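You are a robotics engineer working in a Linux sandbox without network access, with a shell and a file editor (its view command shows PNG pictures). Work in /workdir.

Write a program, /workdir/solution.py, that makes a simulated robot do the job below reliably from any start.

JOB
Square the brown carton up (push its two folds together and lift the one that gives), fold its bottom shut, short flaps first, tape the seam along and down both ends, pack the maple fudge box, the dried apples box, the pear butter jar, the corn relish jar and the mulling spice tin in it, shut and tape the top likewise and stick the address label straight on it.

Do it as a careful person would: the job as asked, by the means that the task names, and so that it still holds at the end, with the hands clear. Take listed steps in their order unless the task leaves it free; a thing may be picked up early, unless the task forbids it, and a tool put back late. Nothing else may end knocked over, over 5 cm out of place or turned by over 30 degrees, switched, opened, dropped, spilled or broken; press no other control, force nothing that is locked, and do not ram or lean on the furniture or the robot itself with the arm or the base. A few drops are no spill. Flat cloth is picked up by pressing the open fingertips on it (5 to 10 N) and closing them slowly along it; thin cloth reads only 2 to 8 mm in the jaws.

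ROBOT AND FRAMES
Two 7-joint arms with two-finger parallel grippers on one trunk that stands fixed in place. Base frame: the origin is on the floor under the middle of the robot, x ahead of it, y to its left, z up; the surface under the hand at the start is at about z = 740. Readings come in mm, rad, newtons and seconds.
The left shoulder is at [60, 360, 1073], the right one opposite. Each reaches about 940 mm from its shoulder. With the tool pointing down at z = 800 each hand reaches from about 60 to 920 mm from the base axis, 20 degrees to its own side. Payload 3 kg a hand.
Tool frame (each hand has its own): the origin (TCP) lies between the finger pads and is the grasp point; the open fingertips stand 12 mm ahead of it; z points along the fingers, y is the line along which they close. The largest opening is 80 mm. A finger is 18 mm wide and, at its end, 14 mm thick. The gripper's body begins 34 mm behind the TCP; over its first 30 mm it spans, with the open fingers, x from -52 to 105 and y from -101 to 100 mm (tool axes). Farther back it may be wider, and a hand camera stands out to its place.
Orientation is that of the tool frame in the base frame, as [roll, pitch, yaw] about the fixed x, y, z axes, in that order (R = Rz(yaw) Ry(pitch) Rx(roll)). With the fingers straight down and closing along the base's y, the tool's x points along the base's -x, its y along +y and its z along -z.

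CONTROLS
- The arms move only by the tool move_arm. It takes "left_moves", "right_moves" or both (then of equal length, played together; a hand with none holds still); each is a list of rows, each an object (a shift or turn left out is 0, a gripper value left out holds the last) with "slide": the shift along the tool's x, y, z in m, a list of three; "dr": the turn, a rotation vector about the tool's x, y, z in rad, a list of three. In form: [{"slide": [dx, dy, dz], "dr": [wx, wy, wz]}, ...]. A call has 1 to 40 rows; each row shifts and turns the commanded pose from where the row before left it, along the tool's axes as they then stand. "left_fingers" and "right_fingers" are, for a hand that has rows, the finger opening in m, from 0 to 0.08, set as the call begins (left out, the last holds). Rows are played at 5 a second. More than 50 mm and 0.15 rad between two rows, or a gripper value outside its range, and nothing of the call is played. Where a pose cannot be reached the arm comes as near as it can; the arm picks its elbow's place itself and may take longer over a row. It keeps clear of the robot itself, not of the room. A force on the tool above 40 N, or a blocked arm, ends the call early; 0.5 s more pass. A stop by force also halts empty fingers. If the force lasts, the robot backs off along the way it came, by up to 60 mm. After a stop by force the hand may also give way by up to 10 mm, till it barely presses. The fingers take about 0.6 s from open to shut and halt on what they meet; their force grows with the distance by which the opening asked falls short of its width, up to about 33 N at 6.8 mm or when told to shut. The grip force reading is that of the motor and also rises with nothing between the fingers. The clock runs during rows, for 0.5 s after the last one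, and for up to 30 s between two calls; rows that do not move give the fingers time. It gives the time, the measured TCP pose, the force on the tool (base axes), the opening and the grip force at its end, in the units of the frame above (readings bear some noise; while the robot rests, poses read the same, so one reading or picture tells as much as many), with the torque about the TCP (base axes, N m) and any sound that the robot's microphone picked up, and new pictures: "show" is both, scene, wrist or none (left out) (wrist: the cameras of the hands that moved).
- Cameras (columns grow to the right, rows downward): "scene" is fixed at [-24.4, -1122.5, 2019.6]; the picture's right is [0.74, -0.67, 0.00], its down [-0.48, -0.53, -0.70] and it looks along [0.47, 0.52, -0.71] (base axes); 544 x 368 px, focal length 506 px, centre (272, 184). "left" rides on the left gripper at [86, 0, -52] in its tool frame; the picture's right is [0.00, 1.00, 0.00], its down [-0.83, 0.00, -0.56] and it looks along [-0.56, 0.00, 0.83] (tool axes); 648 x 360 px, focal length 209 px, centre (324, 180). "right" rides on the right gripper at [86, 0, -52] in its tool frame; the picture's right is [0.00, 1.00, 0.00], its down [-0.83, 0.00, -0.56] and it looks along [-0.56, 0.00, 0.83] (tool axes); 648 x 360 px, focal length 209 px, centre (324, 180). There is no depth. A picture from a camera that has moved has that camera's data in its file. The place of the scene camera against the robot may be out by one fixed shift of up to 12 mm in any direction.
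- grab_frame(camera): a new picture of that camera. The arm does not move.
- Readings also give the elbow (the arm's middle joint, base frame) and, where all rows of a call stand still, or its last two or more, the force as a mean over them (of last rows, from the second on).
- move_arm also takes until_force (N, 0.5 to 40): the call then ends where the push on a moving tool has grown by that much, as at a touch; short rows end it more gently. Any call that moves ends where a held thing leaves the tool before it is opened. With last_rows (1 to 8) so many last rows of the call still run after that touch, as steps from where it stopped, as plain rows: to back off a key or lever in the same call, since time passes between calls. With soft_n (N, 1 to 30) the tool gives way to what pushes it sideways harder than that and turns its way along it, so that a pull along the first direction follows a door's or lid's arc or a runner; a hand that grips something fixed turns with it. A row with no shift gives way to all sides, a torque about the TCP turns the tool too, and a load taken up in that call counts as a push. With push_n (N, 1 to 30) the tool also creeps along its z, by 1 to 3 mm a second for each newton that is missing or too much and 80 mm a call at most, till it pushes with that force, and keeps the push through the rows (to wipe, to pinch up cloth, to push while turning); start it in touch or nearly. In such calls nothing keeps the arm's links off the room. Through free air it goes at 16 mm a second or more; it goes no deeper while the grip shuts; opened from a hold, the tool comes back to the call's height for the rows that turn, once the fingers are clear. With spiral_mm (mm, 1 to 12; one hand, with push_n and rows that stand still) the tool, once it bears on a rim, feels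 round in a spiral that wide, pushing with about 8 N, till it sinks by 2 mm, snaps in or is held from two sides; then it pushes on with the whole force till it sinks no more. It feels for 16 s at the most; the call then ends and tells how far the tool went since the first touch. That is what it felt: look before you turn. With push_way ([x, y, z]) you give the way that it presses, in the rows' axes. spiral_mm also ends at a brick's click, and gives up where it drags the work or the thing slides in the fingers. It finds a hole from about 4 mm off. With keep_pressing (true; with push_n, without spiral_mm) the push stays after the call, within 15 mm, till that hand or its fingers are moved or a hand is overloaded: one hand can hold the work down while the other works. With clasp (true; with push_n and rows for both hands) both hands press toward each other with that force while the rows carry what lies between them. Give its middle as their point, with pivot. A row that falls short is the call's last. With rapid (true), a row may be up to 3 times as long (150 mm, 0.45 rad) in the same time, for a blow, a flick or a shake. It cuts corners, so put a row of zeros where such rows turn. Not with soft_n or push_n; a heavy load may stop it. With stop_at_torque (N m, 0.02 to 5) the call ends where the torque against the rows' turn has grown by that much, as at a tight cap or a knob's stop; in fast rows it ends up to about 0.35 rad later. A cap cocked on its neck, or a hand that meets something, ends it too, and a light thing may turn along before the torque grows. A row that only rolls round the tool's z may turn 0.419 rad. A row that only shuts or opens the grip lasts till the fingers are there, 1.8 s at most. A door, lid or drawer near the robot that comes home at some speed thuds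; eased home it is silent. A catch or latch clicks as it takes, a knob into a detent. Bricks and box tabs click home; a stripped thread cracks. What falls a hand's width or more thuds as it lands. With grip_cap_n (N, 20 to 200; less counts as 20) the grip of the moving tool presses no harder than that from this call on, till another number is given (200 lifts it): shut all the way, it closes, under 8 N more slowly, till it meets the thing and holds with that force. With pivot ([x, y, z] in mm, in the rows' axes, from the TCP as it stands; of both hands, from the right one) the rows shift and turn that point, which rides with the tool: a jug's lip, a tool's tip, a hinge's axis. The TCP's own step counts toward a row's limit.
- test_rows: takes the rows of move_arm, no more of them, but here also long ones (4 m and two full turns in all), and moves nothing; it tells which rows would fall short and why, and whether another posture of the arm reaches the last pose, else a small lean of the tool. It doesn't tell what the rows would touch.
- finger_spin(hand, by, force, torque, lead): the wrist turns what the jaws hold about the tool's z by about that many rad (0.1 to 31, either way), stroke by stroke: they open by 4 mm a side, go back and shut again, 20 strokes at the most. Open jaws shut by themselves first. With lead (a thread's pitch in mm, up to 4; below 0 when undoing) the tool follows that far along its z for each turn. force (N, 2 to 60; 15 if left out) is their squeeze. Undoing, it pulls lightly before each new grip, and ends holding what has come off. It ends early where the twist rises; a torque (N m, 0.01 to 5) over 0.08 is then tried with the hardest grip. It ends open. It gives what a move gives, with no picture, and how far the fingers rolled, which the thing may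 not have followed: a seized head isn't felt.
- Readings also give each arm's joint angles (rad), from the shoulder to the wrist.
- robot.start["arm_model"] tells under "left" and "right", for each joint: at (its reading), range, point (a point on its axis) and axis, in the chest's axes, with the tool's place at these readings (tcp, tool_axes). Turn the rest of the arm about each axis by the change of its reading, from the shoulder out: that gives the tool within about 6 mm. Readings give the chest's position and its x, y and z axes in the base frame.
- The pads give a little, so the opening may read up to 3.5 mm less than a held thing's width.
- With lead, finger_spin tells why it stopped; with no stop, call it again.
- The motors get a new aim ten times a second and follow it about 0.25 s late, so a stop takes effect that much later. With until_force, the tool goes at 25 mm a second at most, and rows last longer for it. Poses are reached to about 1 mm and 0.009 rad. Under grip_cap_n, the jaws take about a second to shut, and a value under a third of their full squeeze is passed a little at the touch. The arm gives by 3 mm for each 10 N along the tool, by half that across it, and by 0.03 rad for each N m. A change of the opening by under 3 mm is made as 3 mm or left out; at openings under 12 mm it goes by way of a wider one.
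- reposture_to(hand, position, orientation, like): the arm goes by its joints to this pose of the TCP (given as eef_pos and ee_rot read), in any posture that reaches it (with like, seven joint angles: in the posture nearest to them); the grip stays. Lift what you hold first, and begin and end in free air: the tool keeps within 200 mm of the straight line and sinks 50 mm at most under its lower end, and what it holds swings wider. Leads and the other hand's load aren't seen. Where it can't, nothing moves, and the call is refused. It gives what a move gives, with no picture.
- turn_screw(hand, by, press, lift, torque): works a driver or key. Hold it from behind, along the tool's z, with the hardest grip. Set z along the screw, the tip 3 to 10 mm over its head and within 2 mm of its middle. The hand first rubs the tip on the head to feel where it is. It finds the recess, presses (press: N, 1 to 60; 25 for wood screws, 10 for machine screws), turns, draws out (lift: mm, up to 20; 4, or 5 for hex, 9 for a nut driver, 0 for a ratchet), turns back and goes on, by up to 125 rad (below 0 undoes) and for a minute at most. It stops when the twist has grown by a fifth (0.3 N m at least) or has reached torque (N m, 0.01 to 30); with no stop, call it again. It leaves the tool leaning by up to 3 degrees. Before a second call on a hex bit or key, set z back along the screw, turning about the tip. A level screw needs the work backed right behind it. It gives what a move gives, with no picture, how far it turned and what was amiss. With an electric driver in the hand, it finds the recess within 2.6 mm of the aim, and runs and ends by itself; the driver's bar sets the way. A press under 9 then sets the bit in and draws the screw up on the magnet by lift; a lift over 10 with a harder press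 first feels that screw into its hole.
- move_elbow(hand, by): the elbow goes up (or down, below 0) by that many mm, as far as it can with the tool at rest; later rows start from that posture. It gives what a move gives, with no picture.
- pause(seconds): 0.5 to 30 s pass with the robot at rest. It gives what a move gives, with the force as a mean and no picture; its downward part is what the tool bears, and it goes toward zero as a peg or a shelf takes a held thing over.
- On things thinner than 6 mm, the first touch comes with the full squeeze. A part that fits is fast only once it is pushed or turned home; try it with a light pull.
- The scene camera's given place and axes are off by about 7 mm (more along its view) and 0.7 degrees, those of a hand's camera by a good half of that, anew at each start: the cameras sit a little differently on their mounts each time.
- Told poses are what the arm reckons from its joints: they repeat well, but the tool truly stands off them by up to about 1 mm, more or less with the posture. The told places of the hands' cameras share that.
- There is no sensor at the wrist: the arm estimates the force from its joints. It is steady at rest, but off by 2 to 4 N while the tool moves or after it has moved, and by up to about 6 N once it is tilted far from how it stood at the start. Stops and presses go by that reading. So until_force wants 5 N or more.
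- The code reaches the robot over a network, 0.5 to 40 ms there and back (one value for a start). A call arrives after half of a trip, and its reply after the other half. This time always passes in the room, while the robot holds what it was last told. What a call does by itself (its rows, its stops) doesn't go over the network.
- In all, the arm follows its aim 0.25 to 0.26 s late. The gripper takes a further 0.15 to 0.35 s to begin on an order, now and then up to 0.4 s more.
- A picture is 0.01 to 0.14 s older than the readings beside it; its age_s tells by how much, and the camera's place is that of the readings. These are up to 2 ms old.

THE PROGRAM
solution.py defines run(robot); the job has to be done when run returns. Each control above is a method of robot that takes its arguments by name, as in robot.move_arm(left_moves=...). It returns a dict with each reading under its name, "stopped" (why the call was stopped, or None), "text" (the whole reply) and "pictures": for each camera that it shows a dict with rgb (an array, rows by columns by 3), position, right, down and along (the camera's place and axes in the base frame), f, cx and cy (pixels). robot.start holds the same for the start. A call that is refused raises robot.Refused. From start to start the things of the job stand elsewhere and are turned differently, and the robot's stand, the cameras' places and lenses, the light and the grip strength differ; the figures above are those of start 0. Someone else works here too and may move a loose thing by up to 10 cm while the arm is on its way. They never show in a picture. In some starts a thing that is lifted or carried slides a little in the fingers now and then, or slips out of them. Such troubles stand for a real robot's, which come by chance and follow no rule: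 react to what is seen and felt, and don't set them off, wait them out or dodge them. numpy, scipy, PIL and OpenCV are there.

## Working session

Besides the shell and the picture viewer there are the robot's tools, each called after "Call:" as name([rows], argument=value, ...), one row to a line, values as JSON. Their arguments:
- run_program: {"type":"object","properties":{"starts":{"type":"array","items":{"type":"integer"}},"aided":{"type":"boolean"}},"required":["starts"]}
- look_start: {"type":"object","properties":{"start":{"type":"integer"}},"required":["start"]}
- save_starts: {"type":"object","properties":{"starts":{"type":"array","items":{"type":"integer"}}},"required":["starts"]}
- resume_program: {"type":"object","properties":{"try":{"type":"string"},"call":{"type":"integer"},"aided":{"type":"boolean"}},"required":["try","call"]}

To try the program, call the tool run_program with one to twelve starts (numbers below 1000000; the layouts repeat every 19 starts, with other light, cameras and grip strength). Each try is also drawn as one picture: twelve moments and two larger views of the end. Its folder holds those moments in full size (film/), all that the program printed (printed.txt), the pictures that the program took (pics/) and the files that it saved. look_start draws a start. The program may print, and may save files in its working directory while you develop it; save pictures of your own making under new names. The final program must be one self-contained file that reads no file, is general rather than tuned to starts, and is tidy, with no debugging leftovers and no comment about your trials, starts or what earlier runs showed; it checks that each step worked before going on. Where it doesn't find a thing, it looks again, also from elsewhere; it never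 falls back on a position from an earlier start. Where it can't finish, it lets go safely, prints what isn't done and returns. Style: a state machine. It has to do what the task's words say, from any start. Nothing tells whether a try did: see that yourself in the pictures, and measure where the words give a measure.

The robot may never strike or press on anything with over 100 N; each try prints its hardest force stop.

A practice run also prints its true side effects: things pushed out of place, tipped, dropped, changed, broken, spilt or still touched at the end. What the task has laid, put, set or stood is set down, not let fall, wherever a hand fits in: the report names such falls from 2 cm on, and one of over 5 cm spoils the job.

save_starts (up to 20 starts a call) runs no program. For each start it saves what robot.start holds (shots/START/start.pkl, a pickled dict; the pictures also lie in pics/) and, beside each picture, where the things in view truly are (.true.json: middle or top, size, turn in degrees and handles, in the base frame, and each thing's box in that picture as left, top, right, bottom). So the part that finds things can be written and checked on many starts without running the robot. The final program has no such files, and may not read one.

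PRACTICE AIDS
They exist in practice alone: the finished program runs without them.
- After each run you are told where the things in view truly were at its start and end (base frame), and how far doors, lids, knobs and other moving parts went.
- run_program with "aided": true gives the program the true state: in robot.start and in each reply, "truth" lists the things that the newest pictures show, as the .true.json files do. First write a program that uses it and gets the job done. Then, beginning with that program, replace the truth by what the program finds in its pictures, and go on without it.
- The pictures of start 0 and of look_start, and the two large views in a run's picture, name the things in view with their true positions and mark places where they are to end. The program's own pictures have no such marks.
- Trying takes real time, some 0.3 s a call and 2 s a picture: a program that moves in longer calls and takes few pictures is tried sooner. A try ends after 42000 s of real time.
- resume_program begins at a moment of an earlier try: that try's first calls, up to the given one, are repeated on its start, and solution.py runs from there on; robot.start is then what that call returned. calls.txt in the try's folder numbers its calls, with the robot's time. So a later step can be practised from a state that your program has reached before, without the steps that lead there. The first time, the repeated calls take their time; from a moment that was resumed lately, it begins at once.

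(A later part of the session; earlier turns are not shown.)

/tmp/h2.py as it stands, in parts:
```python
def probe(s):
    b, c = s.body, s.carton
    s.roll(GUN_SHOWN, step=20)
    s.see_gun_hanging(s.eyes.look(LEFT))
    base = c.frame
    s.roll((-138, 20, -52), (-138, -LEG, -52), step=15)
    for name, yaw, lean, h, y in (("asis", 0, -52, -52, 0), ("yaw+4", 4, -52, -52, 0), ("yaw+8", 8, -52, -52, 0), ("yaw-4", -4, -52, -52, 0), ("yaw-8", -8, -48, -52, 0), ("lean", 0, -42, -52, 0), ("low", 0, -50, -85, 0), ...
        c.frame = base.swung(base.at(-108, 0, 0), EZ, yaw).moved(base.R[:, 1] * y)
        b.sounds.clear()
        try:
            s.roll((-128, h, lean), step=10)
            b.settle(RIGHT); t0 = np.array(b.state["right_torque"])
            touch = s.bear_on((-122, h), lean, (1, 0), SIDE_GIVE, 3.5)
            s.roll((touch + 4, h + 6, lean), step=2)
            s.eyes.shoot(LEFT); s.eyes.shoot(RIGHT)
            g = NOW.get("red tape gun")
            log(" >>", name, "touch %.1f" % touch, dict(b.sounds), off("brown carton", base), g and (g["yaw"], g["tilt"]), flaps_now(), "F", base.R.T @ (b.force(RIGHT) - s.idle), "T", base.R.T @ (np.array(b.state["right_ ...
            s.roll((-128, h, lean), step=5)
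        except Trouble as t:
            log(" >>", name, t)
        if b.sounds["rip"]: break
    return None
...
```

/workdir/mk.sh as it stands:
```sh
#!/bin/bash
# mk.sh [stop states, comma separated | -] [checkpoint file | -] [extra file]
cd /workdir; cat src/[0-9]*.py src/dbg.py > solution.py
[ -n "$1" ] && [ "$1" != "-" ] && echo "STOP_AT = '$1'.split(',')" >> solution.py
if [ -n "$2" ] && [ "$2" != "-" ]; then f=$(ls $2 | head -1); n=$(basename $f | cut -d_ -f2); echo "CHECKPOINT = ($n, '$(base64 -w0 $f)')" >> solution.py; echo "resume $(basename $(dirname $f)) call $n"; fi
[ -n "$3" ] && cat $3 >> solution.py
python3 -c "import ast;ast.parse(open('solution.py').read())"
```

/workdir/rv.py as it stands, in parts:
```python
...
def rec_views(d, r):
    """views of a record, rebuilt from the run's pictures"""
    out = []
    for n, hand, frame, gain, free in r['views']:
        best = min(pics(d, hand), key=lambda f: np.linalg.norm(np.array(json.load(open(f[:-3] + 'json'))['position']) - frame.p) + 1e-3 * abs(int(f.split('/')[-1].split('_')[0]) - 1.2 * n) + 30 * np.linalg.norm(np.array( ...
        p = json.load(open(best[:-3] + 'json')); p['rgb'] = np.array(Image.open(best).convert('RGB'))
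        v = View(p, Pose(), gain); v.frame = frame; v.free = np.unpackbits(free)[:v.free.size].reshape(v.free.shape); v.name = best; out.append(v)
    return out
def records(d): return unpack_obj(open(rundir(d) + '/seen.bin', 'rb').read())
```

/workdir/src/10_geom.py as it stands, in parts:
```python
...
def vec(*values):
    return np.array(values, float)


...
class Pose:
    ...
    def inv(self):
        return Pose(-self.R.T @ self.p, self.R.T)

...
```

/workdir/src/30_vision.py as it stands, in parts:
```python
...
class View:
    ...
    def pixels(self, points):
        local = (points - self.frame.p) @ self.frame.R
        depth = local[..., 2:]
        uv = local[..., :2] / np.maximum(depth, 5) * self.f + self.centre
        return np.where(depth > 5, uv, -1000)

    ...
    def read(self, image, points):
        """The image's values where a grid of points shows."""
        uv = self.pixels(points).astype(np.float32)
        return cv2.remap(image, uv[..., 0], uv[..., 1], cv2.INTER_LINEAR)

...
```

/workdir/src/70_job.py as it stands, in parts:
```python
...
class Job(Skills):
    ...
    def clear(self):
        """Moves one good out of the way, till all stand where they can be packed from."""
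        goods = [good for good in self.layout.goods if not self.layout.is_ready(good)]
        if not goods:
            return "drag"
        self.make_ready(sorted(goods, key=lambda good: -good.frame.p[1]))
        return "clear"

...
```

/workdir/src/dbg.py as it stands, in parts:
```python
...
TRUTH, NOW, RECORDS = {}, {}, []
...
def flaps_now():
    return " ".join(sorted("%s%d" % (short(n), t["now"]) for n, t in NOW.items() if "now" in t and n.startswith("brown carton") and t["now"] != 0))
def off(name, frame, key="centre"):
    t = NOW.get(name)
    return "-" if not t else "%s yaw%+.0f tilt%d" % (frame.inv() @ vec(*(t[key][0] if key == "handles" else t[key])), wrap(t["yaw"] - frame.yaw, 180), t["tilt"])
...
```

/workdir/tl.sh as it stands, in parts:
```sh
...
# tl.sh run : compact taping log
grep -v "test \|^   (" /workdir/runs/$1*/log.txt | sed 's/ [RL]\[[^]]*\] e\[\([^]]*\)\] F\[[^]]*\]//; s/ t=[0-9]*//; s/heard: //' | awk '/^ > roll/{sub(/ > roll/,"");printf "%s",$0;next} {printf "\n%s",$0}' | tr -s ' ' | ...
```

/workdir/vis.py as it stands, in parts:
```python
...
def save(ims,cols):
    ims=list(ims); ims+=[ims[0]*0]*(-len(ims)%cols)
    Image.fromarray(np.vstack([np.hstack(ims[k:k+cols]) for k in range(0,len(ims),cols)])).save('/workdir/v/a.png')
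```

Call:
resume_program(try="100_start43", call=250, aided=true)

```text
start 43: the program ran to its end; ended at 595 s after 81 calls; force stops 0; side effects: parcel back bottom is still touched; parcel front bottom is still touched; parcel gun is still touched; picture: runs/102_start43/film.png
truly, at the start (base frame, mm): brown carton middle [785.0, -216.0, 742.0], turned -87.0 degrees; maple fudge box middle [577.0, 129.0, 758.0], turned 86.0 degrees; brown carton inside top [736.0, -219.0, 818.0], turned -87.0 degrees; dried apples box middle [767.0, 192.0, 762.0], turned 100.0 degrees; pear butter jar middle [686.0, -45.0, 763.0], turned -136.0 degrees; corn relish jar middle [750.0, 60.0, 763.0], turned -175.0 degrees; mulling spice tin middle [676.0, 140.0, 760.0], turned 108.0 degrees; address label middle [880.0, 4.0, 815.0], turned -110.0 degrees; brown carton left bottom flap middle [694.0, -191.0, 748.0], turned to 0.0 degrees (shut 90.0, open 0.0); brown carton front bottom flap middle [692.0, -221.0, 742.0], turned to 0.0 degrees (shut 90.0, open 0.0); brown carton back bottom flap middle [700.0, -371.0, 751.0], turned to 0.0 degrees (shut 90.0, open 0.0); brown carton right bottom flap middle [706.0, -401.0, 744.0], turned to -0.0 degrees (shut 90.0, open 0.0); brown carton left wall middle [784.0, -186.0, 748.0], turned to 2.0 degrees (shut 90.0, open 0.0)
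truly, at the end (base frame, mm): brown carton middle [594.0, -236.0, 871.0], turned -27.0 degrees; maple fudge box middle [597.0, 251.0, 758.0], turned 73.0 degrees; brown carton inside top [629.0, -168.0, 921.0], turned -27.0 degrees; dried apples box middle [767.0, 192.0, 762.0], turned 100.0 degrees; pear butter jar middle [670.0, 200.0, 763.0], turned 156.0 degrees; corn relish jar middle [777.0, 282.0, 763.0], turned 118.0 degrees; mulling spice tin middle [684.0, 268.0, 760.0], turned 41.0 degrees; address label middle [880.0, 4.0, 815.0], turned -110.0 degrees; brown carton left bottom flap middle [570.0, -139.0, 924.0], turned to 89.3 degrees (shut 90.0, open 0.0); brown carton front bottom flap middle [611.0, -203.0, 938.0], turned to 74.1 degrees (shut 90.0, open 0.0); red tape gun middle [843.0, -353.0, 929.0], turned 150.0 degrees; brown carton back bottom flap middle [653.0, -136.0, 931.0], turned to 84.3 degrees (shut 90.0, open 0.0); brown carton left wall middle [537.0, -120.0, 871.0], turned to 87.4 degrees (shut 90.0, open 0.0); brown carton right bottom flap middle [694.0, -199.0, 924.0], turned to 89.6 degrees (shut 90.0, open 0.0); brown carton back wall middle [670.0, -103.0, 871.0], turned to 92.6 degrees (shut 90.0, open 0.0); brown carton left top flap middle [537.0, -120.0, 782.0], turned to 0.0 degrees (shut 90.0, open 0.0)
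truly, parts that move: brown carton left bottom flap turns from 90 (shut) to 0 (open) degrees: 0 at the start, 0 to 89.3 on the way, 89.3 at the end; brown carton front bottom flap turns from 90 (shut) to 0 (open) degrees: 0 at the start, 0 to 74.6 on the way, 74.1 at the end; brown carton back bottom flap turns from 90 (shut) to 0 (open) degrees: 0 at the start, 0 to 84.7 on the way, 84.3 at the end; brown carton right bottom flap turns from 90 (shut) to 0 (open) degrees: -0 at the start, -0 to 89.6 on the way, 89.6 at the end; brown carton left wall turns from 90 (shut) to 0 (open) degrees: 2 at the start, 2 to 87.4 on the way, 87.4 at the end; brown carton back wall turns from 90 (shut) to 0 (open) degrees: 92.6 at the start, 92.6 to 92.6 on the way, 92.6 at the end; brown carton left top flap turns from 90 (shut) to 0 (open) degrees: 0 at the start, 0 to 0 on the way, 0 at the end; brown carton right wall turns from 90 (shut) to 0 (open) degrees: 87.4 at the start, 87.4 to 87.4 on the way, 87.4 at the end
ended #331 t=595
```

```bash
cd /workdir && grep "^ >>\|hanging" runs/102_start43/log.txt | sed 's/  */ /g; s/\[ /[/g; s/ \]/]/g' | cut -c1-220
```

```text
 >#252 hanging (array([1., -2.]), np.float64(0.801525045324255)) true [-0.2 0.5 27.8] [93.2 17.6 28.3] in fit [95. 17.6 29.2] 0.6s
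 >> asis touch -114.6 {} [3.4 73.9 132.] yaw+3 tilt90 (151.0, 89) fb73 kb84 kw92 lb89 lw87 rb89 rw87 F [-4.4 0.9 -0.8] T [1.6 7. 0.9]
 >> yaw+4 touch -113.4 {} [3.9 73. 132.] yaw+4 tilt90 (155.0, 89) fb73 kb84 kw92 lb89 lw87 rb89 rw87 F [-4.8 -0.6 -1.4] T [0.2 5.1 -1.1]
 >> yaw+8 touch -116.8 {} [3. 72.5 132.] yaw+4 tilt90 (159.0, 89) fb73 kb84 kw92 lb89 lw87 rb89 rw87 F [-4.6 -1.1 -1.5] T [-0.7 4.5 0.4]
 >> yaw-4 touch -116.0 {} [3.9 73. 132.] yaw+4 tilt90 (146.0, 89) fb73 kb84 kw92 lb89 lw87 rb89 rw87 F [-4.9 0.3 0.] T [-0.7 2.9 -0.3]
 >> yaw-8 touch -116.4 {} [3.9 73. 132.] yaw+4 tilt90 (142.0, 89) fb73 kb84 kw92 lb89 lw87 rb89 rw87 F [-6. 1.3 0.2] T [-1.8 7.4 1.5]
 >> lean touch -114.4 {} [3.9 73. 132.] yaw+4 tilt90 (151.0, 89) fb74 kb84 kw92 lb89 lw87 rb89 rw87 F [-4. -0.8 1.] T [1.8 3.6 3.9]
 >> low touch -116.4 {} [3.9 73. 131.] yaw+4 tilt90 (150.0, 89) fb74 kb84 kw92 lb89 lw87 rb89 rw87 F [-3.7 0.1 0.] T [1.7 1.8 -0.1]
 >> side touch -116.8 {} [4.7 73.6 131.] yaw+4 tilt90 (151.0, 89) fb74 kb84 kw92 lb89 lw87 rb89 rw87 F [-3.7 -0.7 -0.7] T [1. 3.4 2.6]
```

```bash
cd /workdir && cat > /tmp/w.py <<'EOF'
import sys; sys.path.insert(0,'/workdir')
exec(open('/workdir/rv.py').read())
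for run in ('100_start43','100_start38','100_start46','100_start9'):
  for r in records(run):
    if r['kind']=='hanging':
        NOW.clear(); NOW.update(r['truth']); print(run, flaps_now(), off("brown carton", r['carton'].frame))
EOF
python3 /tmp/w.py; grep -n "L\[" runs/100_start43/log.txt | sed -n '/#34[4-9]\|#35[0-9]\|#57[0-9]\|#58[0-4]/p' | sed 's/ t=[0-9]*//; s/  */ /g; s/\[ /[/g; s/ \]/]/g' | cut -c1-130; sed -n '/#349 /,/#357 /p' runs/100_start43/log.txt | grep " R\[" | sed 's/ t=[0-9]*//; s/  */ /g; s/\[ /[/g; s/ \]/]/g' | cut -c1-130
```

```text
100_start43 fb73 kb83 kw92 lb89 lw87 rb89 [  2.7  77.  131. ] yaw+1 tilt90
100_start43 fb73 kb84 kw92 lb89 lw87 rb89 [  2.5  73.4 132. ] yaw+3 tilt90
100_start43 fb66 ft0 kb63 kw92 lb91 lw87 rb89 [ -2.2  71.4 131. ] yaw+2 tilt90
100_start43 fb66 ft0 kb64 kw92 lb92 lw87 rb89 [  9.  71. 131.] yaw+3 tilt90
100_start43 fb63 ft3 kb62 kw92 lb91 lw87 rb89 [  0.8  76.  131. ] yaw-0 tilt90
100_start38 fb88 ft0 kb90 kw92 lb89 lw87 [ -0.3  77.1 131. ] yaw+0 tilt90
100_start38 fb90 ft90 kt90 kw92 lt89 rt89 rw87 [-2.2 77.5 57. ] yaw-0 tilt90
100_start46 fb86 ft0 kb90 kw92 lb89 lw87 [ -0.4  77.4 131. ] yaw+1 tilt90
100_start46 fb90 ft89 kt90 kw92 lt89 rt89 rw87 [-3.  77.6 57. ] yaw-0 tilt90
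100_start9 fb88 ft0 kb90 kt1 kw92 lb89 lw87 [  3.2  75.4 131. ] yaw+0 tilt90
100_start9 fb90 ft90 kb90 kt90 kw92 lt90 rt90 rw87 [-2.9 77.1 57. ] yaw+1 tilt90
502: #344 L[636 -125 1050] e[-0.6 -0.8 -0.3] F[0.1 -0.2 0.5] w80.0 R[549 -376 1038] e[-0.2 0.1 1.] F[-1.6 -0.9 2.3] w69.9 
506: #349 L[636 -123 1060] e[0.2 0.1 -0.2] F[1.5 -0.6 -0.8] w80.0 
507: #350 L[590 -82 1002] e[0.3 -0.7 -0.1] F[2.2 -0.8 -1.3] w80.0 
508: #351 L[560 -145 944] e[-0.9 -1.4 3.1] F[1.4 -2.9 4.8] w79.7 
510: #353 L[560 -144 939] e[-0.6 -0.8 4.5] F[-1.5 -2.1 6.6] w79.8 
890: #574 L[635 -63 1060] e[-0.4 0.1 0.5] F[0.7 -1.7 -2.2] w80.0 
891: #575 L[587 -24 1002] e[-0.3 0. -0.] F[1.1 -0.4 -1.7] w80.0 
892: #576 L[562 -88 944] e[-0.6 -1. 2.3] F[2.2 -0.9 3.] w80.0 
894: #578 L[562 -89 939] e[-0.5 -1.5 4.9] F[0. -1.1 6.5] w80.0 
896: #580 L[566 -148 938] e[0.2 0.2 3.2] F[-1.4 2.2 3.8] w80.0 
 #352 R[594 -282 942] e[-0.2 0.2 -0.1] F[-1.5 0.9 1.3] w69.9 
 #354 R[688 -324 1058] e[0.8 1.2 -0.] F[0.5 0. 0.4] w80.0 
 #357 R[539 -481 1060] e[-1. -0.7 0.3] F[0.7 0.4 1.7] w80.0 
```

```bash
cd /workdir && cat > /tmp/w.py <<'EOF'
import sys; sys.path.insert(0,'/workdir')
exec(open('/workdir/rv.py').read())
ims=[]
for run in ('100_start43','100_start38'):
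  for r in records(run):
    if r['kind']=='hanging':
        v=rec_views(run,r)[0]; G=r['tool']@r['grip'].inv()
        u,w=v.pixels((G@vec(215,-15,29.5))[None])[0].astype(int)
        im=Image.open(v.name).convert('RGB').crop((u-55,w-55,u+55,w+55)).resize((330,330),Image.LANCZOS); ims.append(im)
out=Image.new('RGB',(1320,660))
for i,im in enumerate(ims): out.paste(im,((i%4)*330,(i//4)*330))
out.save('v/a.png')
EOF
python3 /tmp/w.py
```

```text
(no output)
```

View /workdir/v/a.png

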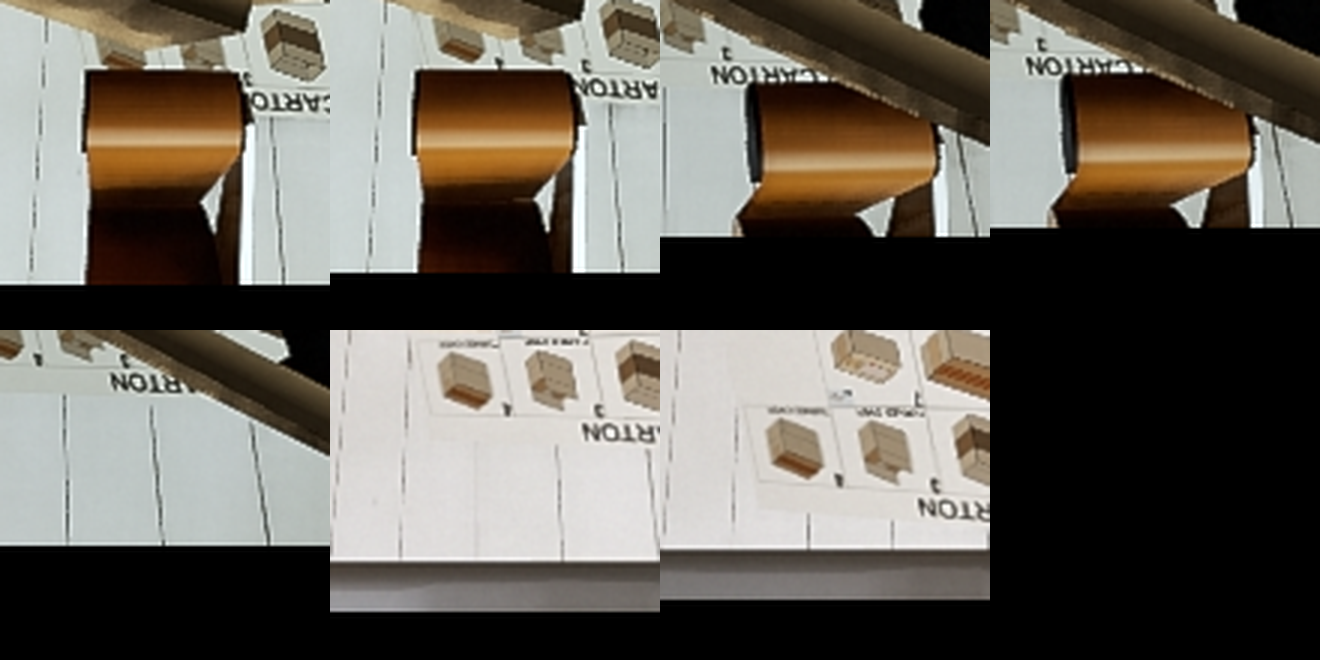

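```bash
cd /workdir && python3 - <<'EOF'
s=open('/tmp/h2.py').read()
i=s.index('for name, yaw'); j=s.index('\n',i)
s=s[:i]+'for name, yaw, lean, h, y in (("y-3", 0, -52, -52, -3), ("y-6", 0, -52, -52, -6), ("y-10", 0, -52, -52, -10), ("y-10 yaw2", 2, -52, -75, -10), ("y-16", 2, -52, -52, -16), ("y-25", 2, -52, -52, -25), ("high", 2, -52, -10, -10)):'+s[j:]
open('/tmp/h2.py','w').write(s)
EOF
./mk.sh - 'runs/100_start43/ck_250_start_tape.bin' /tmp/h2.py
```

```text
resume 100_start43 call 250
```

Call:
resume_program(try="100_start43", call=250, aided=true)

```text
start 43: the program ran to its end; ended at 540 s after 13 calls; force stops 0; side effects: parcel back bottom is still touched; parcel front bottom is still touched; parcel gun is still touched; picture: runs/103_start43/film.png
truly, at the start (base frame, mm): brown carton middle [785.0, -216.0, 742.0], turned -87.0 degrees; maple fudge box middle [577.0, 129.0, 758.0], turned 86.0 degrees; brown carton inside top [736.0, -219.0, 818.0], turned -87.0 degrees; dried apples box middle [767.0, 192.0, 762.0], turned 100.0 degrees; pear butter jar middle [686.0, -45.0, 763.0], turned -136.0 degrees; corn relish jar middle [750.0, 60.0, 763.0], turned -175.0 degrees; mulling spice tin middle [676.0, 140.0, 760.0], turned 108.0 degrees; address label middle [880.0, 4.0, 815.0], turned -110.0 degrees; brown carton left bottom flap middle [694.0, -191.0, 748.0], turned to 0.0 degrees (shut 90.0, open 0.0); brown carton front bottom flap middle [692.0, -221.0, 742.0], turned to 0.0 degrees (shut 90.0, open 0.0); brown carton back bottom flap middle [700.0, -371.0, 751.0], turned to 0.0 degrees (shut 90.0, open 0.0); brown carton right bottom flap middle [706.0, -401.0, 744.0], turned to -0.0 degrees (shut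 90.0, open 0.0); brown carton left wall middle [784.0, -186.0, 748.0], turned to 2.0 degrees (shut 90.0, open 0.0)
truly, at the end (base frame, mm): brown carton middle [596.0, -237.0, 872.0], turned -27.0 degrees; maple fudge box middle [597.0, 251.0, 758.0], turned 73.0 degrees; brown carton inside top [631.0, -169.0, 921.0], turned -27.0 degrees; dried apples box middle [767.0, 192.0, 762.0], turned 100.0 degrees; pear butter jar middle [670.0, 200.0, 763.0], turned 156.0 degrees; corn relish jar middle [777.0, 282.0, 763.0], turned 118.0 degrees; mulling spice tin middle [684.0, 268.0, 760.0], turned 41.0 degrees; address label middle [880.0, 4.0, 815.0], turned -110.0 degrees; brown carton left bottom flap middle [572.0, -140.0, 924.0], turned to 89.3 degrees (shut 90.0, open 0.0); brown carton front bottom flap middle [613.0, -204.0, 938.0], turned to 73.8 degrees (shut 90.0, open 0.0); red tape gun middle [870.0, -314.0, 923.0], turned 151.0 degrees; brown carton back bottom flap middle [655.0, -137.0, 931.0], turned to 84.3 degrees (shut 90.0, open 0.0); brown carton left wall middle [539.0, -121.0, 871.0], turned to 87.4 degrees (shut 90.0, open 0.0); brown carton right bottom flap middle [696.0, -200.0, 924.0], turned to 89.6 degrees (shut 90.0, open 0.0); brown carton back wall middle [672.0, -104.0, 872.0], turned to 92.6 degrees (shut 90.0, open 0.0); brown carton left top flap middle [540.0, -121.0, 781.0], turned to 0.0 degrees (shut 90.0, open 0.0)
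truly, parts that move: brown carton left bottom flap turns from 90 (shut) to 0 (open) degrees: 0 at the start, 0 to 89.3 on the way, 89.3 at the end; brown carton front bottom flap turns from 90 (shut) to 0 (open) degrees: 0 at the start, 0 to 73.8 on the way, 73.8 at the end; brown carton back bottom flap turns from 90 (shut) to 0 (open) degrees: 0 at the start, 0 to 84.3 on the way, 84.3 at the end; brown carton right bottom flap turns from 90 (shut) to 0 (open) degrees: -0 at the start, -0 to 89.6 on the way, 89.6 at the end; brown carton left wall turns from 90 (shut) to 0 (open) degrees: 2 at the start, 2 to 87.4 on the way, 87.4 at the end; brown carton back wall turns from 90 (shut) to 0 (open) degrees: 92.6 at the start, 92.6 to 92.6 on the way, 92.6 at the end; brown carton left top flap turns from 90 (shut) to 0 (open) degrees: 0 at the start, 0 to 0 on the way, 0 at the end; brown carton right wall turns from 90 (shut) to 0 (open) degrees: 87.4 at the start, 87.4 to 87.4 on the way, 87.4 at the end
ended #263 t=540
```

```bash
cd /workdir && grep "^ >>\|hanging" runs/103_start43/log.txt | sed 's/  */ /g; s/\[ /[/g; s/ \]/]/g' | cut -c1-220
```

```text
 >#252 hanging (array([1., -2.]), np.float64(0.7928104400634766)) true [0.1 0.6 28.2] [93.4 18.1 29.1] in fit [95.2 18.1 29.9] 0.7s
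 >> y-3 touch -115.9 {'heard': 1, 'rip': 1} [3.4 73.9 132.] yaw+4 tilt90 (151.0, 89) fb73 ft0 kb84 kw92 lb89 lw87 rb89 rw87 F [-5.2 0.9 -0.1] T [0.3 5.5 3.]
```

```bash
cd /workdir && wc -l src/*.py && cat mk.sh && cat src/60_skills.py
```

```text
   162 src/10_geom.py
   322 src/30_vision.py
   313 src/40_things.py
   193 src/45_body.py
   232 src/50_plan.py
   497 src/60_skills.py
   634 src/70_job.py
   115 src/dbg.py
  2468 total
#!/bin/bash
# mk.sh [stop states, comma separated | -] [checkpoint file | -] [extra file]
cd /workdir; cat src/[0-9]*.py src/dbg.py > solution.py
[ -n "$1" ] && [ "$1" != "-" ] && echo "STOP_AT = '$1'.split(',')" >> solution.py
if [ -n "$2" ] && [ "$2" != "-" ]; then f=$(ls $2 | head -1); n=$(basename $f | cut -d_ -f2); echo "CHECKPOINT = ($n, '$(base64 -w0 $f)')" >> solution.py; echo "resume $(basename $(dirname $f)) call $n"; fi
[ -n "$3" ] && cat $3 >> solution.py
python3 -c "import ast;ast.parse(open('solution.py').read())"


# ---------------------------------------------------------------- skills

# Where the two hands look at the table from: x, y, z, yaw and tilt.
STATIONS = [((620, 150, 1010, 0, 0), (620, -380, 1010, 0, 0)),
            ((700, 130, 960, -80, -20), (700, -480, 960, -80, -20)),
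            ((620, -20, 960, 60, 5), (700, -450, 960, 80, 5)),
            ((600, 270, 940, -25, 0), (670, -600, 950, 0, 0)),
            ((640, 140, 930, -10, 10), (700, -230, 950, 25, 10))]
# Where the gun is turned between lying and hanging, and how it is taken to be towed.
GUN_READY = level(600, -560, TABLE + 35, -10)
GUN_TOWS = [Pose((x, 0, 29.5), down(yaw, pitch))
            for x, yaw, pitch in ((20, 0, 0), (-30, 0, 25), (0, 180, 0), (0, 180, 25))]
# How hard the roller presses (N), and how far it gives (mm a newton) in the line of the gun and across it.
ROLLER_PUSH, END_GIVE, SIDE_GIVE = 8.5, 0.32, 0.8
USUAL_DEPTH = ROLLER_PUSH * END_GIVE
# How far the tape goes down the far end, and the roller's x when it touches an end.
LEG, ROLLER_OUT = 52.0, HALF_LONG + BOARD + ROLLER_RADIUS
# How far the roller sags for each mm by which the twisting gun pries the jaws open.
TWIST_SAG = 9.5


def other_hand(hand):
    return RIGHT if hand == LEFT else LEFT


def within(a, b, mm, degrees):
    distance, angle = a.gap(b)
    return distance <= mm and angle <= degrees


def require(condition, otherwise):
    if not condition:
        raise Trouble(otherwise)


class Skills:
    """What the robot knows of the table, and the moves that the steps of the job share."""

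    def __init__(self, robot):
        self.body = Body(robot)
        self.eyes = Eyes(self.body)
        self.layout = self.carton = None
        self.opened = 2.0
        self.held = {}
        self.gun_grip, self.gun_stowed = None, True
        self.hanging_joints = REST_JOINTS
        self.idle = np.zeros(3)

    @property
    def free_height(self):
        """A height of the TCP at which a hand passes over everything."""
        return TABLE + (self.carton.top + FLAP + 45 if self.carton else 140 + 1.3 * self.opened)

    def travel(self, poses, **options):
        self.body.travel(poses, self.free_height, **options)

    def stand_by(self, *hands):
        away = {hand: REST[hand] for hand in hands if not within(self.body.aim[hand], REST[hand], 15, 10)}
        if away:
            self.travel(away, fingers=dict.fromkeys(away, 80))
        for hand in away:
            self.body.rest(hand)

    def visit(self, station):
        """Takes both hands to a station and gives their shots."""
        poses = {hand: Pose((x, y, max(z, self.free_height)), down(yaw, tilt))
                 for hand, (x, y, z, yaw, tilt) in zip(HANDS, station)}
        self.travel(poses, fingers=dict.fromkeys(HANDS, 80))
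        return [self.eyes.shoot(hand) for hand in HANDS]

    # ---- after a mishap

    def let_go(self, hands=(RIGHT, LEFT)):
        """Puts back what these hands still hold and takes them clear of everything."""
        body = self.body
        body.settle(*hands)
        for hand, (good, _) in list(self.held.items()):
            if not self.holds(hand):
                del self.held[hand]
                self.note_fall(good, body.pose(hand).raised(TABLE).p)
        if self.gun_grip and body.width(RIGHT) < 15:
            self.layout.gun, self.gun_grip = level(*self.held_gun.at(100, 0, 0)[:2], TABLE, 0), None
        for hand in hands:
            if hand in self.held:
                self.put_back(hand)
            elif hand == RIGHT and self.gun_grip:
                self.return_gun()
            elif body.width(hand) < 8:
                body.grip(hand, 25)
            clear = body.aim[hand].ahead(-30)
            with contextlib.suppress(Trouble):
                body.go(hand, clear, clear.raised(max(clear.p[2], self.free_height + 60)), step=20)
            body.rest(hand)

    def note_fall(self, good, point):
        """A good that has slipped out lies in the carton, or any way up near a point."""
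        good.frame, good.fallen = level(*point, good.frame.yaw), True
        if self.carton and self.carton.lower == SHUT:
            x, y, _ = self.carton.frame.inv() @ point
            good.packed = abs(x) < HALF_LONG and abs(y) < HALF_WIDE - 10

    def look_round(self, stations):
        """Finds the carton and the goods anew."""
        views = [self.eyes.develop(shot) for station in stations for shot in self.visit(station)]
        if self.carton:
            found = [fit(self.carton.solids(), self.carton.frame @ level(0, 0, 0, yaw), views, 160, 20, 10.0)
                     for yaw in (0, -40, 40)]
            self.carton.frame, _ = max(found, key=lambda result: result[1])
            self.watch(dict.fromkeys(range(4), (-110, 93 if self.carton.taped else 70)))
        else:
            self.see_lying(views, np.arange(2, 100, 8), 110)
        for view in views:
            view.cover(self.carton_room())
        for good in self.layout.goods:
            if not good.packed and (good.fallen or not self.see_good(good, views, 20)):
                good.fallen = True
                require(self.see_good(good, views, 500), "the %s is not in sight" % good.name)

    # ---- the goods

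    def carton_room(self):
        return self.carton.solids(self.carton.frame) if self.carton else flat_solids(self.layout.flat)

    def see_good(self, good, views, reach):
        """Finds a good near where it last stood; tells whether it did."""
        area, taken = self.layout.around(good.frame, reach), self.layout.obstacles(but=good)
        shapes = [good.upright] + (good.upright.toppled() if good.fallen else [])
        _, frame, shape = max(((*find_good(views, shape, area, taken), shape) for shape in shapes),
                              key=lambda result: result[0])
        if frame:
            turned = 0 if shape.kind == "drum" else wrap(frame.yaw - good.frame.yaw, 180)
            good.shape, good.frame = shape, level(*frame.p, good.frame.yaw + turned)
        return frame is not None

    def come_over(self, hand, good, pose, opening):
        """Hovers over a good; gives the pose corrected for where it is, or None if it was moved."""
        planned, shape = good.frame, good.shape
        self.travel({hand: pose.raised(pose.p[2] + 50)}, fingers={hand: opening})
        require(self.see_good(good, self.eyes.look(hand), 110), "the %s is not where it was" % good.name)
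        stayed = good.shape == shape and within(good.frame, planned, 7, 7)
        return good.frame @ planned.inv() @ pose if stayed else None

    def take(self, hand, good, grasp):
        """Closes a hand on a good; tells whether it did."""
        pose = self.come_over(hand, good, grasp_pose(good, good.frame, grasp), good.shape.width + SPARE_OPENING)
        if pose is None:
            return False
        require(self.body.go(hand, pose.moved(EZ * 50), pose, step=10, until_force=12),
                "the fingers met something over the %s" % good.name)
        width = self.body.grip(hand, 0, grip_cap_n=20)
        if not -12 < width - good.shape.width < 4:
            self.body.grip(hand, good.shape.width + SPARE_OPENING)
            raise Trouble("the %s is not in the jaws" % good.name)
        self.held[hand] = good, pose
        return True

    def holds(self, hand):
        good, _ = self.held[hand]
        return self.body.width(hand) > good.shape.width - 12

    def load(self, hand):
        """The solids of the good that a hand carries."""
        good, taken_at = self.held[hand]
        return good.solids(self.body.pose(hand) @ taken_at.inv() @ good.frame)

    def release(self, hand, spare):
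        good, _ = self.held[hand]
        require(self.holds(hand), "the %s has slipped out" % good.name)
        self.body.grip(hand, good.shape.width + spare, grip_cap_n=200)
        del self.held[hand]

    def set_down(self, hand, pose):
        """Lowers the held good from above a pose till it stands, lets go and rises."""
        self.body.go(hand, pose.moved(EZ * 20), step=15)
        self.body.go(hand, pose.moved(-EZ * 2), step=3, until_force=7)
        self.release(hand, SPARE_OPENING)
        self.body.shift(hand, EZ * 65, step=15)

    def put_back(self, hand):
        _, taken_at = self.held[hand]
        self.travel({hand: taken_at.moved(EZ * 30)}, step=25)
        self.set_down(hand, taken_at)

    def carry_low(self, hand, goals, lifts):
        """Lifts the held good and takes it over the first goal that it gets to at one of these lifts."""
        (good, _), start = self.held[hand], self.body.aim[hand]
        ways = (self.layout.low_way(hand, good, start, goal, lift, self.carton_room())
                for lift in lifts for goal in goals)
        way = next(filter(None, ways), [])
        self.body.shift(hand, EZ * 25, step=8)
        if way:
            self.body.go(hand, *way, step=25)
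        return bool(way)

    def park(self, good, hand, grasp, spot):
        if self.take(hand, good, grasp):
            goal = grasp_pose(good, spot, grasp._replace(yaw=spot.yaw, roll=0))
            if not self.carry_low(hand, [goal], (25, 62, 90)):
                self.travel({hand: goal.moved(EZ * 60)}, step=25)
            self.set_down(hand, goal)
            good.frame = spot
            require(self.see_good(good, self.eyes.look(hand), 50), "the %s is not where it was put" % good.name)

    def draw_out(self, good, hand, pose, shift):
        pose = self.come_over(hand, good, pose, 0)
        if pose:
            self.body.go(hand, pose.moved(EZ * 35), pose.moved(EZ * 4), step=10, until_force=12)
            self.body.go(hand, pose.moved(-EZ * 3), pose.moved(shift - EZ * 3), step=4)
            self.body.shift(hand, EZ * 45, step=15)
            good.frame = good.frame.moved(shift / 2)
            require(self.see_good(good, self.eyes.look(hand), 80), "the %s is not where it was drawn" % good.name)

    def make_ready(self, goods):
        """Moves one of these goods toward a place from which it can be packed."""
        for plan, move in ((self.layout.parking_move, self.park), (self.layout.sliding_move, self.draw_out)):
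            for good in goods:
                how = plan(good, self.carton_room())
                if how:
                    self.stand_by(other_hand(how[0]))
                    return move(good, *how)
        raise Trouble("there is no way to move the %s" % goods[0].name)

    # ---- the carton

    def see_lying(self, views, angles, reach=30):
        """Finds the lying carton and how far it stands open; tells whether it has stayed where it was."""
        before = self.layout.flat
        frame, opened, score = find_lying_carton(views, before, angles, reach)
        require(score > 0.25, "the lying carton is not where it was")
        self.layout.flat, self.opened = frame, opened
        return within(frame, before, 8, 4)

    def see_carton(self, views, flaps=None, skews=(0,)):
        """Measures the standing carton; tells whether it has stayed where it was."""
        before, trial = self.carton.frame, copy.deepcopy(self.carton)
        require(trial.measure(views, 110, flaps or {}, skews) > 0.25, "the carton does not stand where it did")
        vars(self.carton).update(vars(trial))
        return within(self.carton.frame, before, 8, 4)

    def watch_pose(self, hand):
        """A pose from which a hand looks down at the carton over one of its corners."""
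        carton, side = self.carton, 1 if hand == RIGHT else -1
        height = max(carton.top + 130, self.free_height - TABLE)
        return Pose(carton.frame.at(-130 * side, 120 * side, height), down(carton.frame.yaw - 131 + 90 * side))

    def beside(self):
        """A pose from which the right hand looks at the carton and leaves the room over it free."""
        carton = self.carton
        return Pose(carton.frame.at(-30, 270, self.free_height - TABLE), down(carton.inward(RIGHT_SIDE), 15))

    def watch(self, flaps=None, skews=(0,)):
        """Measures the carton from two opposite corners, and gives the views."""
        self.travel({hand: self.watch_pose(hand) for hand in HANDS}, fingers=dict.fromkeys(HANDS, 80))
        views = self.eyes.look(*HANDS)
        self.see_carton(views, flaps, skews)
        return views

    def approach(self, hovers, fingers):
        """Brings hands to poses that go by the carton's place; tells whether it has stayed there."""
        self.travel(hovers, fingers=fingers)
        return self.see_carton(self.eyes.look(*HANDS))

    def on_flap(self, side, angle, radius, tilt, along=0.0, edge=None):
        """The pose with the fingertips on the outer face of an upper flap, were it at this angle."""
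        if edge is None:
            edge = np.interp(angle + tilt - 90, (-8, 8), (-9, 9))
        return tips_at(self.carton.on_flap(side, angle, radius, along), down(self.carton.inward(side), tilt), edge)

    def on_top(self, side, x, y, height, tilt=0.0):
        """The pose with the fingertips over the shut top, the hand leaning toward a side."""
        return tips_at(self.carton.over(x, y, height), down(self.carton.inward(side), tilt), edge=9 if tilt else 0)

    def pinch_flap(self, hand, *poses):
        require(self.body.go(hand, *poses, step=10, until_force=10), "the fingers met the flap's edge")
        require(2 < self.body.grip(hand, 0) < 6, "the flap is not in the jaws")

    def carry_by_flap(self, side, goal):
        """Pinches an upright flap with the right hand and takes the carton to a goal."""
        carton, body = self.carton, self.body

        def pinch(radius):
            angle = carton.upper[side]
            return Pose(carton.on_flap(side, angle, radius, face=0), down(carton.inward(side) + 90))

        self.stand_by(LEFT)
        if self.approach({RIGHT: pinch(110)}, {RIGHT: 40}):
            self.pinch_flap(RIGHT, pinch(110), pinch(60))
            start = body.aim[RIGHT]
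            end = goal @ carton.frame.inv() @ start
            body.go(RIGHT, start.moved(EZ * 3), end.moved(EZ * 3), end, step=10, swing=4)
            carton.frame = goal
            body.grip(RIGHT, 40)
            body.shift(RIGHT, EZ * 60, step=20)
            self.watch()

    def draw_along(self, hand, goal):
        """Draws the carton to a goal with a hand that presses on its top."""
        self.body.go(hand, goal @ self.carton.frame.inv() @ self.body.aim[hand], step=8, swing=3)
        self.carton.frame = goal

    def see_label(self, views):
        """Finds the label on its feeder; tells whether it has stayed where it was."""
        before = self.layout.label
        frame = find_label(views, self.layout.around(before @ Pose(EX * LABEL_LONG / 2), 110))
        require(frame, "the label is not on its feeder")
        self.layout.label = frame
        return within(frame, before, 8, 4)

    # ---- the tape gun

    @property
    def held_gun(self):
        return self.body.pose(RIGHT) @ self.gun_grip.inv()

    def hand_reaches(self, pose):
        return self.body.reaches(RIGHT, pose) and self.body.reaches(RIGHT, pose.raised(835))

    def see_gun(self, views):
        """Finds the gun near where it last lay; tells whether it has stayed there."""
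        before = self.layout.gun
        frame, score = fit(gun_solids(), before, views, 110, 15)
        if score < 0.5:
            frame = find_gun(views, self.layout.around(before, 300))
        require(frame, "the tape gun is not where it was")
        self.layout.gun, stayed = frame, within(frame, before, 8, 4)
        if self.gun_stowed and not stayed:
            self.layout.gun_home = frame
        return stayed

    def look_at_gun(self):
        """Looks at the gun from above, with the hand no farther out than it easily reaches."""
        shoulder = self.body.chain[RIGHT].points[1]
        way = (self.layout.gun.at(60, 0, 0) - shoulder) * (1, 1, 0)
        pose = Pose(shoulder + unit(way) * min(np.linalg.norm(way), 720), down(yaw_of(way), 10)).raised(930)
        self.body.travel({RIGHT: pose}, 835, fingers={RIGHT: 50})
        self.see_gun(self.eyes.look(RIGHT))

    def close_on_gun(self, grip, run_up=0.0):
        """Closes the right hand on the gun's handle; gives False if the gun was moved meanwhile."""
        body = self.body
        body.travel({RIGHT: (self.layout.gun @ grip).raised(835)}, 835, fingers={RIGHT: 50})
        if not self.see_gun(self.eyes.look(RIGHT)):
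            return False
        pose, self.gun_stowed = self.layout.gun @ grip, False
        first, last = (pose.moved(self.layout.gun.R[:, 0] * run_up * share) for share in (-1, 0.7))
        require(body.go(RIGHT, first.raised(835), first.moved(EZ * 8), step=10, until_force=12),
                "the fingers met the tape gun")
        body.settle(RIGHT)
        body.go(RIGHT, first.moved(EZ * 2), last.moved(EZ * 2), last.moved(-EZ), step=3, opening=32)
        require(abs(body.grip(RIGHT, 0, grip_cap_n=200) - 22) < 3, "the tape gun is not in the jaws")
        return True

    def lift_gun(self):
        """Tells whether the right hand has lifted the gun."""
        if not self.close_on_gun(GUN_GRIP, run_up=8):
            return False
        self.gun_grip = GUN_GRIP
        self.body.shift(RIGHT, EZ * 22, step=5)
        return True

    def open_from_gun(self):
        self.body.grip(RIGHT, 50)
        self.body.go(RIGHT, self.body.aim[RIGHT].raised(835), step=20)

    def tow_gun(self, goal):
        """Takes the gun's handle with the fingertips and slides it over the table toward a goal."""
        start = self.layout.gun
        for share, grip in itertools.product((1, 0.5, 0.25), GUN_TOWS):
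            end = start.toward(goal, share)
            if self.hand_reaches(start @ grip) and self.hand_reaches(end @ grip):
                if self.close_on_gun(grip):
                    self.body.go(RIGHT, end @ grip, step=8, swing=3)
                    self.layout.gun = end
                    self.open_from_gun()
                return
        raise Trouble("the tape gun lies out of reach")

    def gun_place(self):
        """The place nearest to the gun's own at which the hand can take it up or lay it down."""
        way = unit((self.body.chain[RIGHT].points[1] - self.layout.gun_home.p) * (1, 1, 0))
        places = (self.layout.gun_home.moved(way * mm) for mm in range(0, 400, 8))
        return next((place for place in places if self.hand_reaches((place @ GUN_GRIP).moved(-way * 6))),
                    GUN_READY.raised(TABLE))

    def see_gun_hanging(self, views):
        """Finds how the gun has settled in the jaws: how far it droops and how far it has slid."""
        def settled(droop, slide):
            return GUN_GRIP.swung(GUN_GRIP.at(0, 0, -6), EY, -droop).moved(-EX * slide)

        def score(how, spread):
            return edge_score(gun_solids()[2:], self.body.pose(RIGHT) @ settled(*how).inv(), views, 4.0, (), spread)[0]

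        best = vec(0, 0)
        for spread, steps in ((2, (range(-6, 18), range(-3, 25, 3))), (0, (np.arange(-1, 1.1, 0.25), range(-2, 3)))):
            best = max((best + step for step in itertools.product(*steps)), key=lambda how: score(how, spread))
        self.gun_grip = settled(*best)
        return best, score(best, 0)

    def swing_gun(self, goal):
        """Turns the gun between lying and hanging, low over the table."""
        poses = [self.body.aim[RIGHT].toward(goal, share) for share in np.linspace(0.1, 1, 10)]
        lows = [min(part.corners[:, 2].min() for part in gun_solids(pose @ self.gun_grip.inv())) for pose in poses]
        self.body.go(RIGHT, *(pose.moved(EZ * max(0, TABLE + 35 - low)) for pose, low in zip(poses, lows)),
                     step=24, swing=4)

    def gun_beside(self, gap):
        """The pose that has the gun hanging beside the carton, a gap away from its right wall."""
        return self.roller_pose(-50, -22, 0).moved(self.carton.frame.R[:, 1] * (HALF_WIDE + BOARD + ROLLER[2] + gap))

    def return_gun(self):
        """Takes the gun off the carton and back the way it came, and lays it down."""
        body, place = self.body, self.gun_place()
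        if self.held_gun.R[2, 2] < 0.9:
            x, y, _ = self.carton.frame.inv() @ self.held_gun @ ROLLER
            if y < 100:
                away = 35 if x > HALF_LONG + 8 else -15 if x < -HALF_LONG else 0
                with contextlib.suppress(Trouble):
                    body.shift(RIGHT, self.carton.frame.R[:, 0] * away + EZ * 12, step=6)
                body.go(RIGHT, self.roller_pose(x + away, 30, 0), self.gun_beside(65).moved(EZ * 52),
                        self.gun_beside(65), step=20, swing=4)
                if np.abs(body.joints(RIGHT) - self.hanging_joints).max() > 0.2:
                    body.rest(RIGHT, body.aim[RIGHT], self.hanging_joints)
            try:
                self.swing_gun(GUN_READY @ self.gun_grip)
            except Trouble:
                require(body.width(RIGHT) > 15, "the tape gun has slipped out")
                body.rest(RIGHT, (GUN_READY @ self.gun_grip).moved(EZ * 100))
        pose = place @ self.gun_grip
        body.go(RIGHT, body.aim[RIGHT].raised(pose.p[2] + 35), pose.moved(EZ * 20), step=15, swing=4)
        body.settle(RIGHT)
        body.go(RIGHT, pose.moved(EZ * 10), pose, step=3, until_force=12)
        require(body.width(RIGHT) > 15, "the tape gun has slipped out")
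        self.layout.gun, self.gun_grip = place, None
        self.open_from_gun()

    def roller_pose(self, x, height, lean):
        """The pose that has the gun's roller at a point along the seam, the gun leaning forward."""
        seam = self.carton.frame.R[:, 0]
        s, c = sin_cos(lean)
        R = axes(np.cross(EZ, seam), -EZ * c - seam * s)
        return Pose(self.carton.over(x, 0, height) - R @ ROLLER, R) @ self.gun_grip

    def roll(self, *points, step=4.0, swing=3.0):
        """Moves the roller through points (x, height, lean); the gun turns about it."""
        roller = Pose(self.gun_grip.inv() @ ROLLER)
        keys = [self.body.aim[RIGHT] @ roller] + [self.roller_pose(*point) @ roller for point in points]
        poses = [a.toward(b, share) @ roller.inv() for a, b in zip(keys, keys[1:])
                 for share in np.linspace(0, 1, 2 + int(a.gap(b)[1] / 7))[1:]]
        self.body.go(RIGHT, *poses, step=step, swing=swing)

    def roller_push(self, way):
        """How hard the roller presses one way, given as (along the seam, up)."""
        return (self.carton.frame.R.T @ (self.idle - self.body.force(RIGHT)))[[0, 2]] @ way

    def bear_on(self, point, lean, way, give, push):
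        """Advances the roller from free air to a surface, and gives how far along the way that is."""
        point, way = vec(*point), vec(*way)
        self.body.settle(RIGHT)
        self.idle = self.body.force(RIGHT)
        for _ in range(12):
            self.roll((*point, lean), step=3)
            if self.roller_push(way) > push:
                return (point @ way - give * self.roller_push(way)) * way.sum()
            point += way * 3
        raise Trouble("the roller does not meet the carton")

    def climb(self, lean, width):
        """Presses the tape on up the far end, step by step; tells whether it came off the roll to the last."""
        body, height = self.body, -LEG
        self.roll((-ROLLER_OUT - 2, height, lean), step=8)
        while True:
            self.roll((6 - ROLLER_OUT, height, lean))
            before = body.width(RIGHT)
            for depth in (9.5, 13):
                if self.roller_push((1, 0)) < 4.2 and body.width(RIGHT) < before + 0.35:
                    self.roll((depth - ROLLER_OUT, height - 1.5, lean), step=2)
            left = TWIST_SAG * np.clip(body.width(RIGHT) - width, 0, 2) - height
            if left > 36:
                body.sounds.clear()
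            if left < 5:
                return body.sounds["rip"] > 0 and not body.sounds["snap"]
            height += min(8, left - 2)

    def roll_pressing(self, keys, depth):
        """Rolls through keys (x, height, lean, facing), as much deeper as the push needs; gives that depth.

        At x and height the roller would just touch, and facing is the angle under the seam in which it presses.
        """
        width = self.body.width(RIGHT)
        for x, height, lean, facing in keys:
            s, c = sin_cos(facing)
            self.roll((x + c * depth, height - s * depth, lean), step=5)
            require(self.roller_push((s, c)) < 6.5 or self.body.width(RIGHT) < width + 1, "the roller is caught")
            depth += 0.8 * END_GIVE * (ROLLER_PUSH - self.roller_push((c, -s)))
        return depth
```

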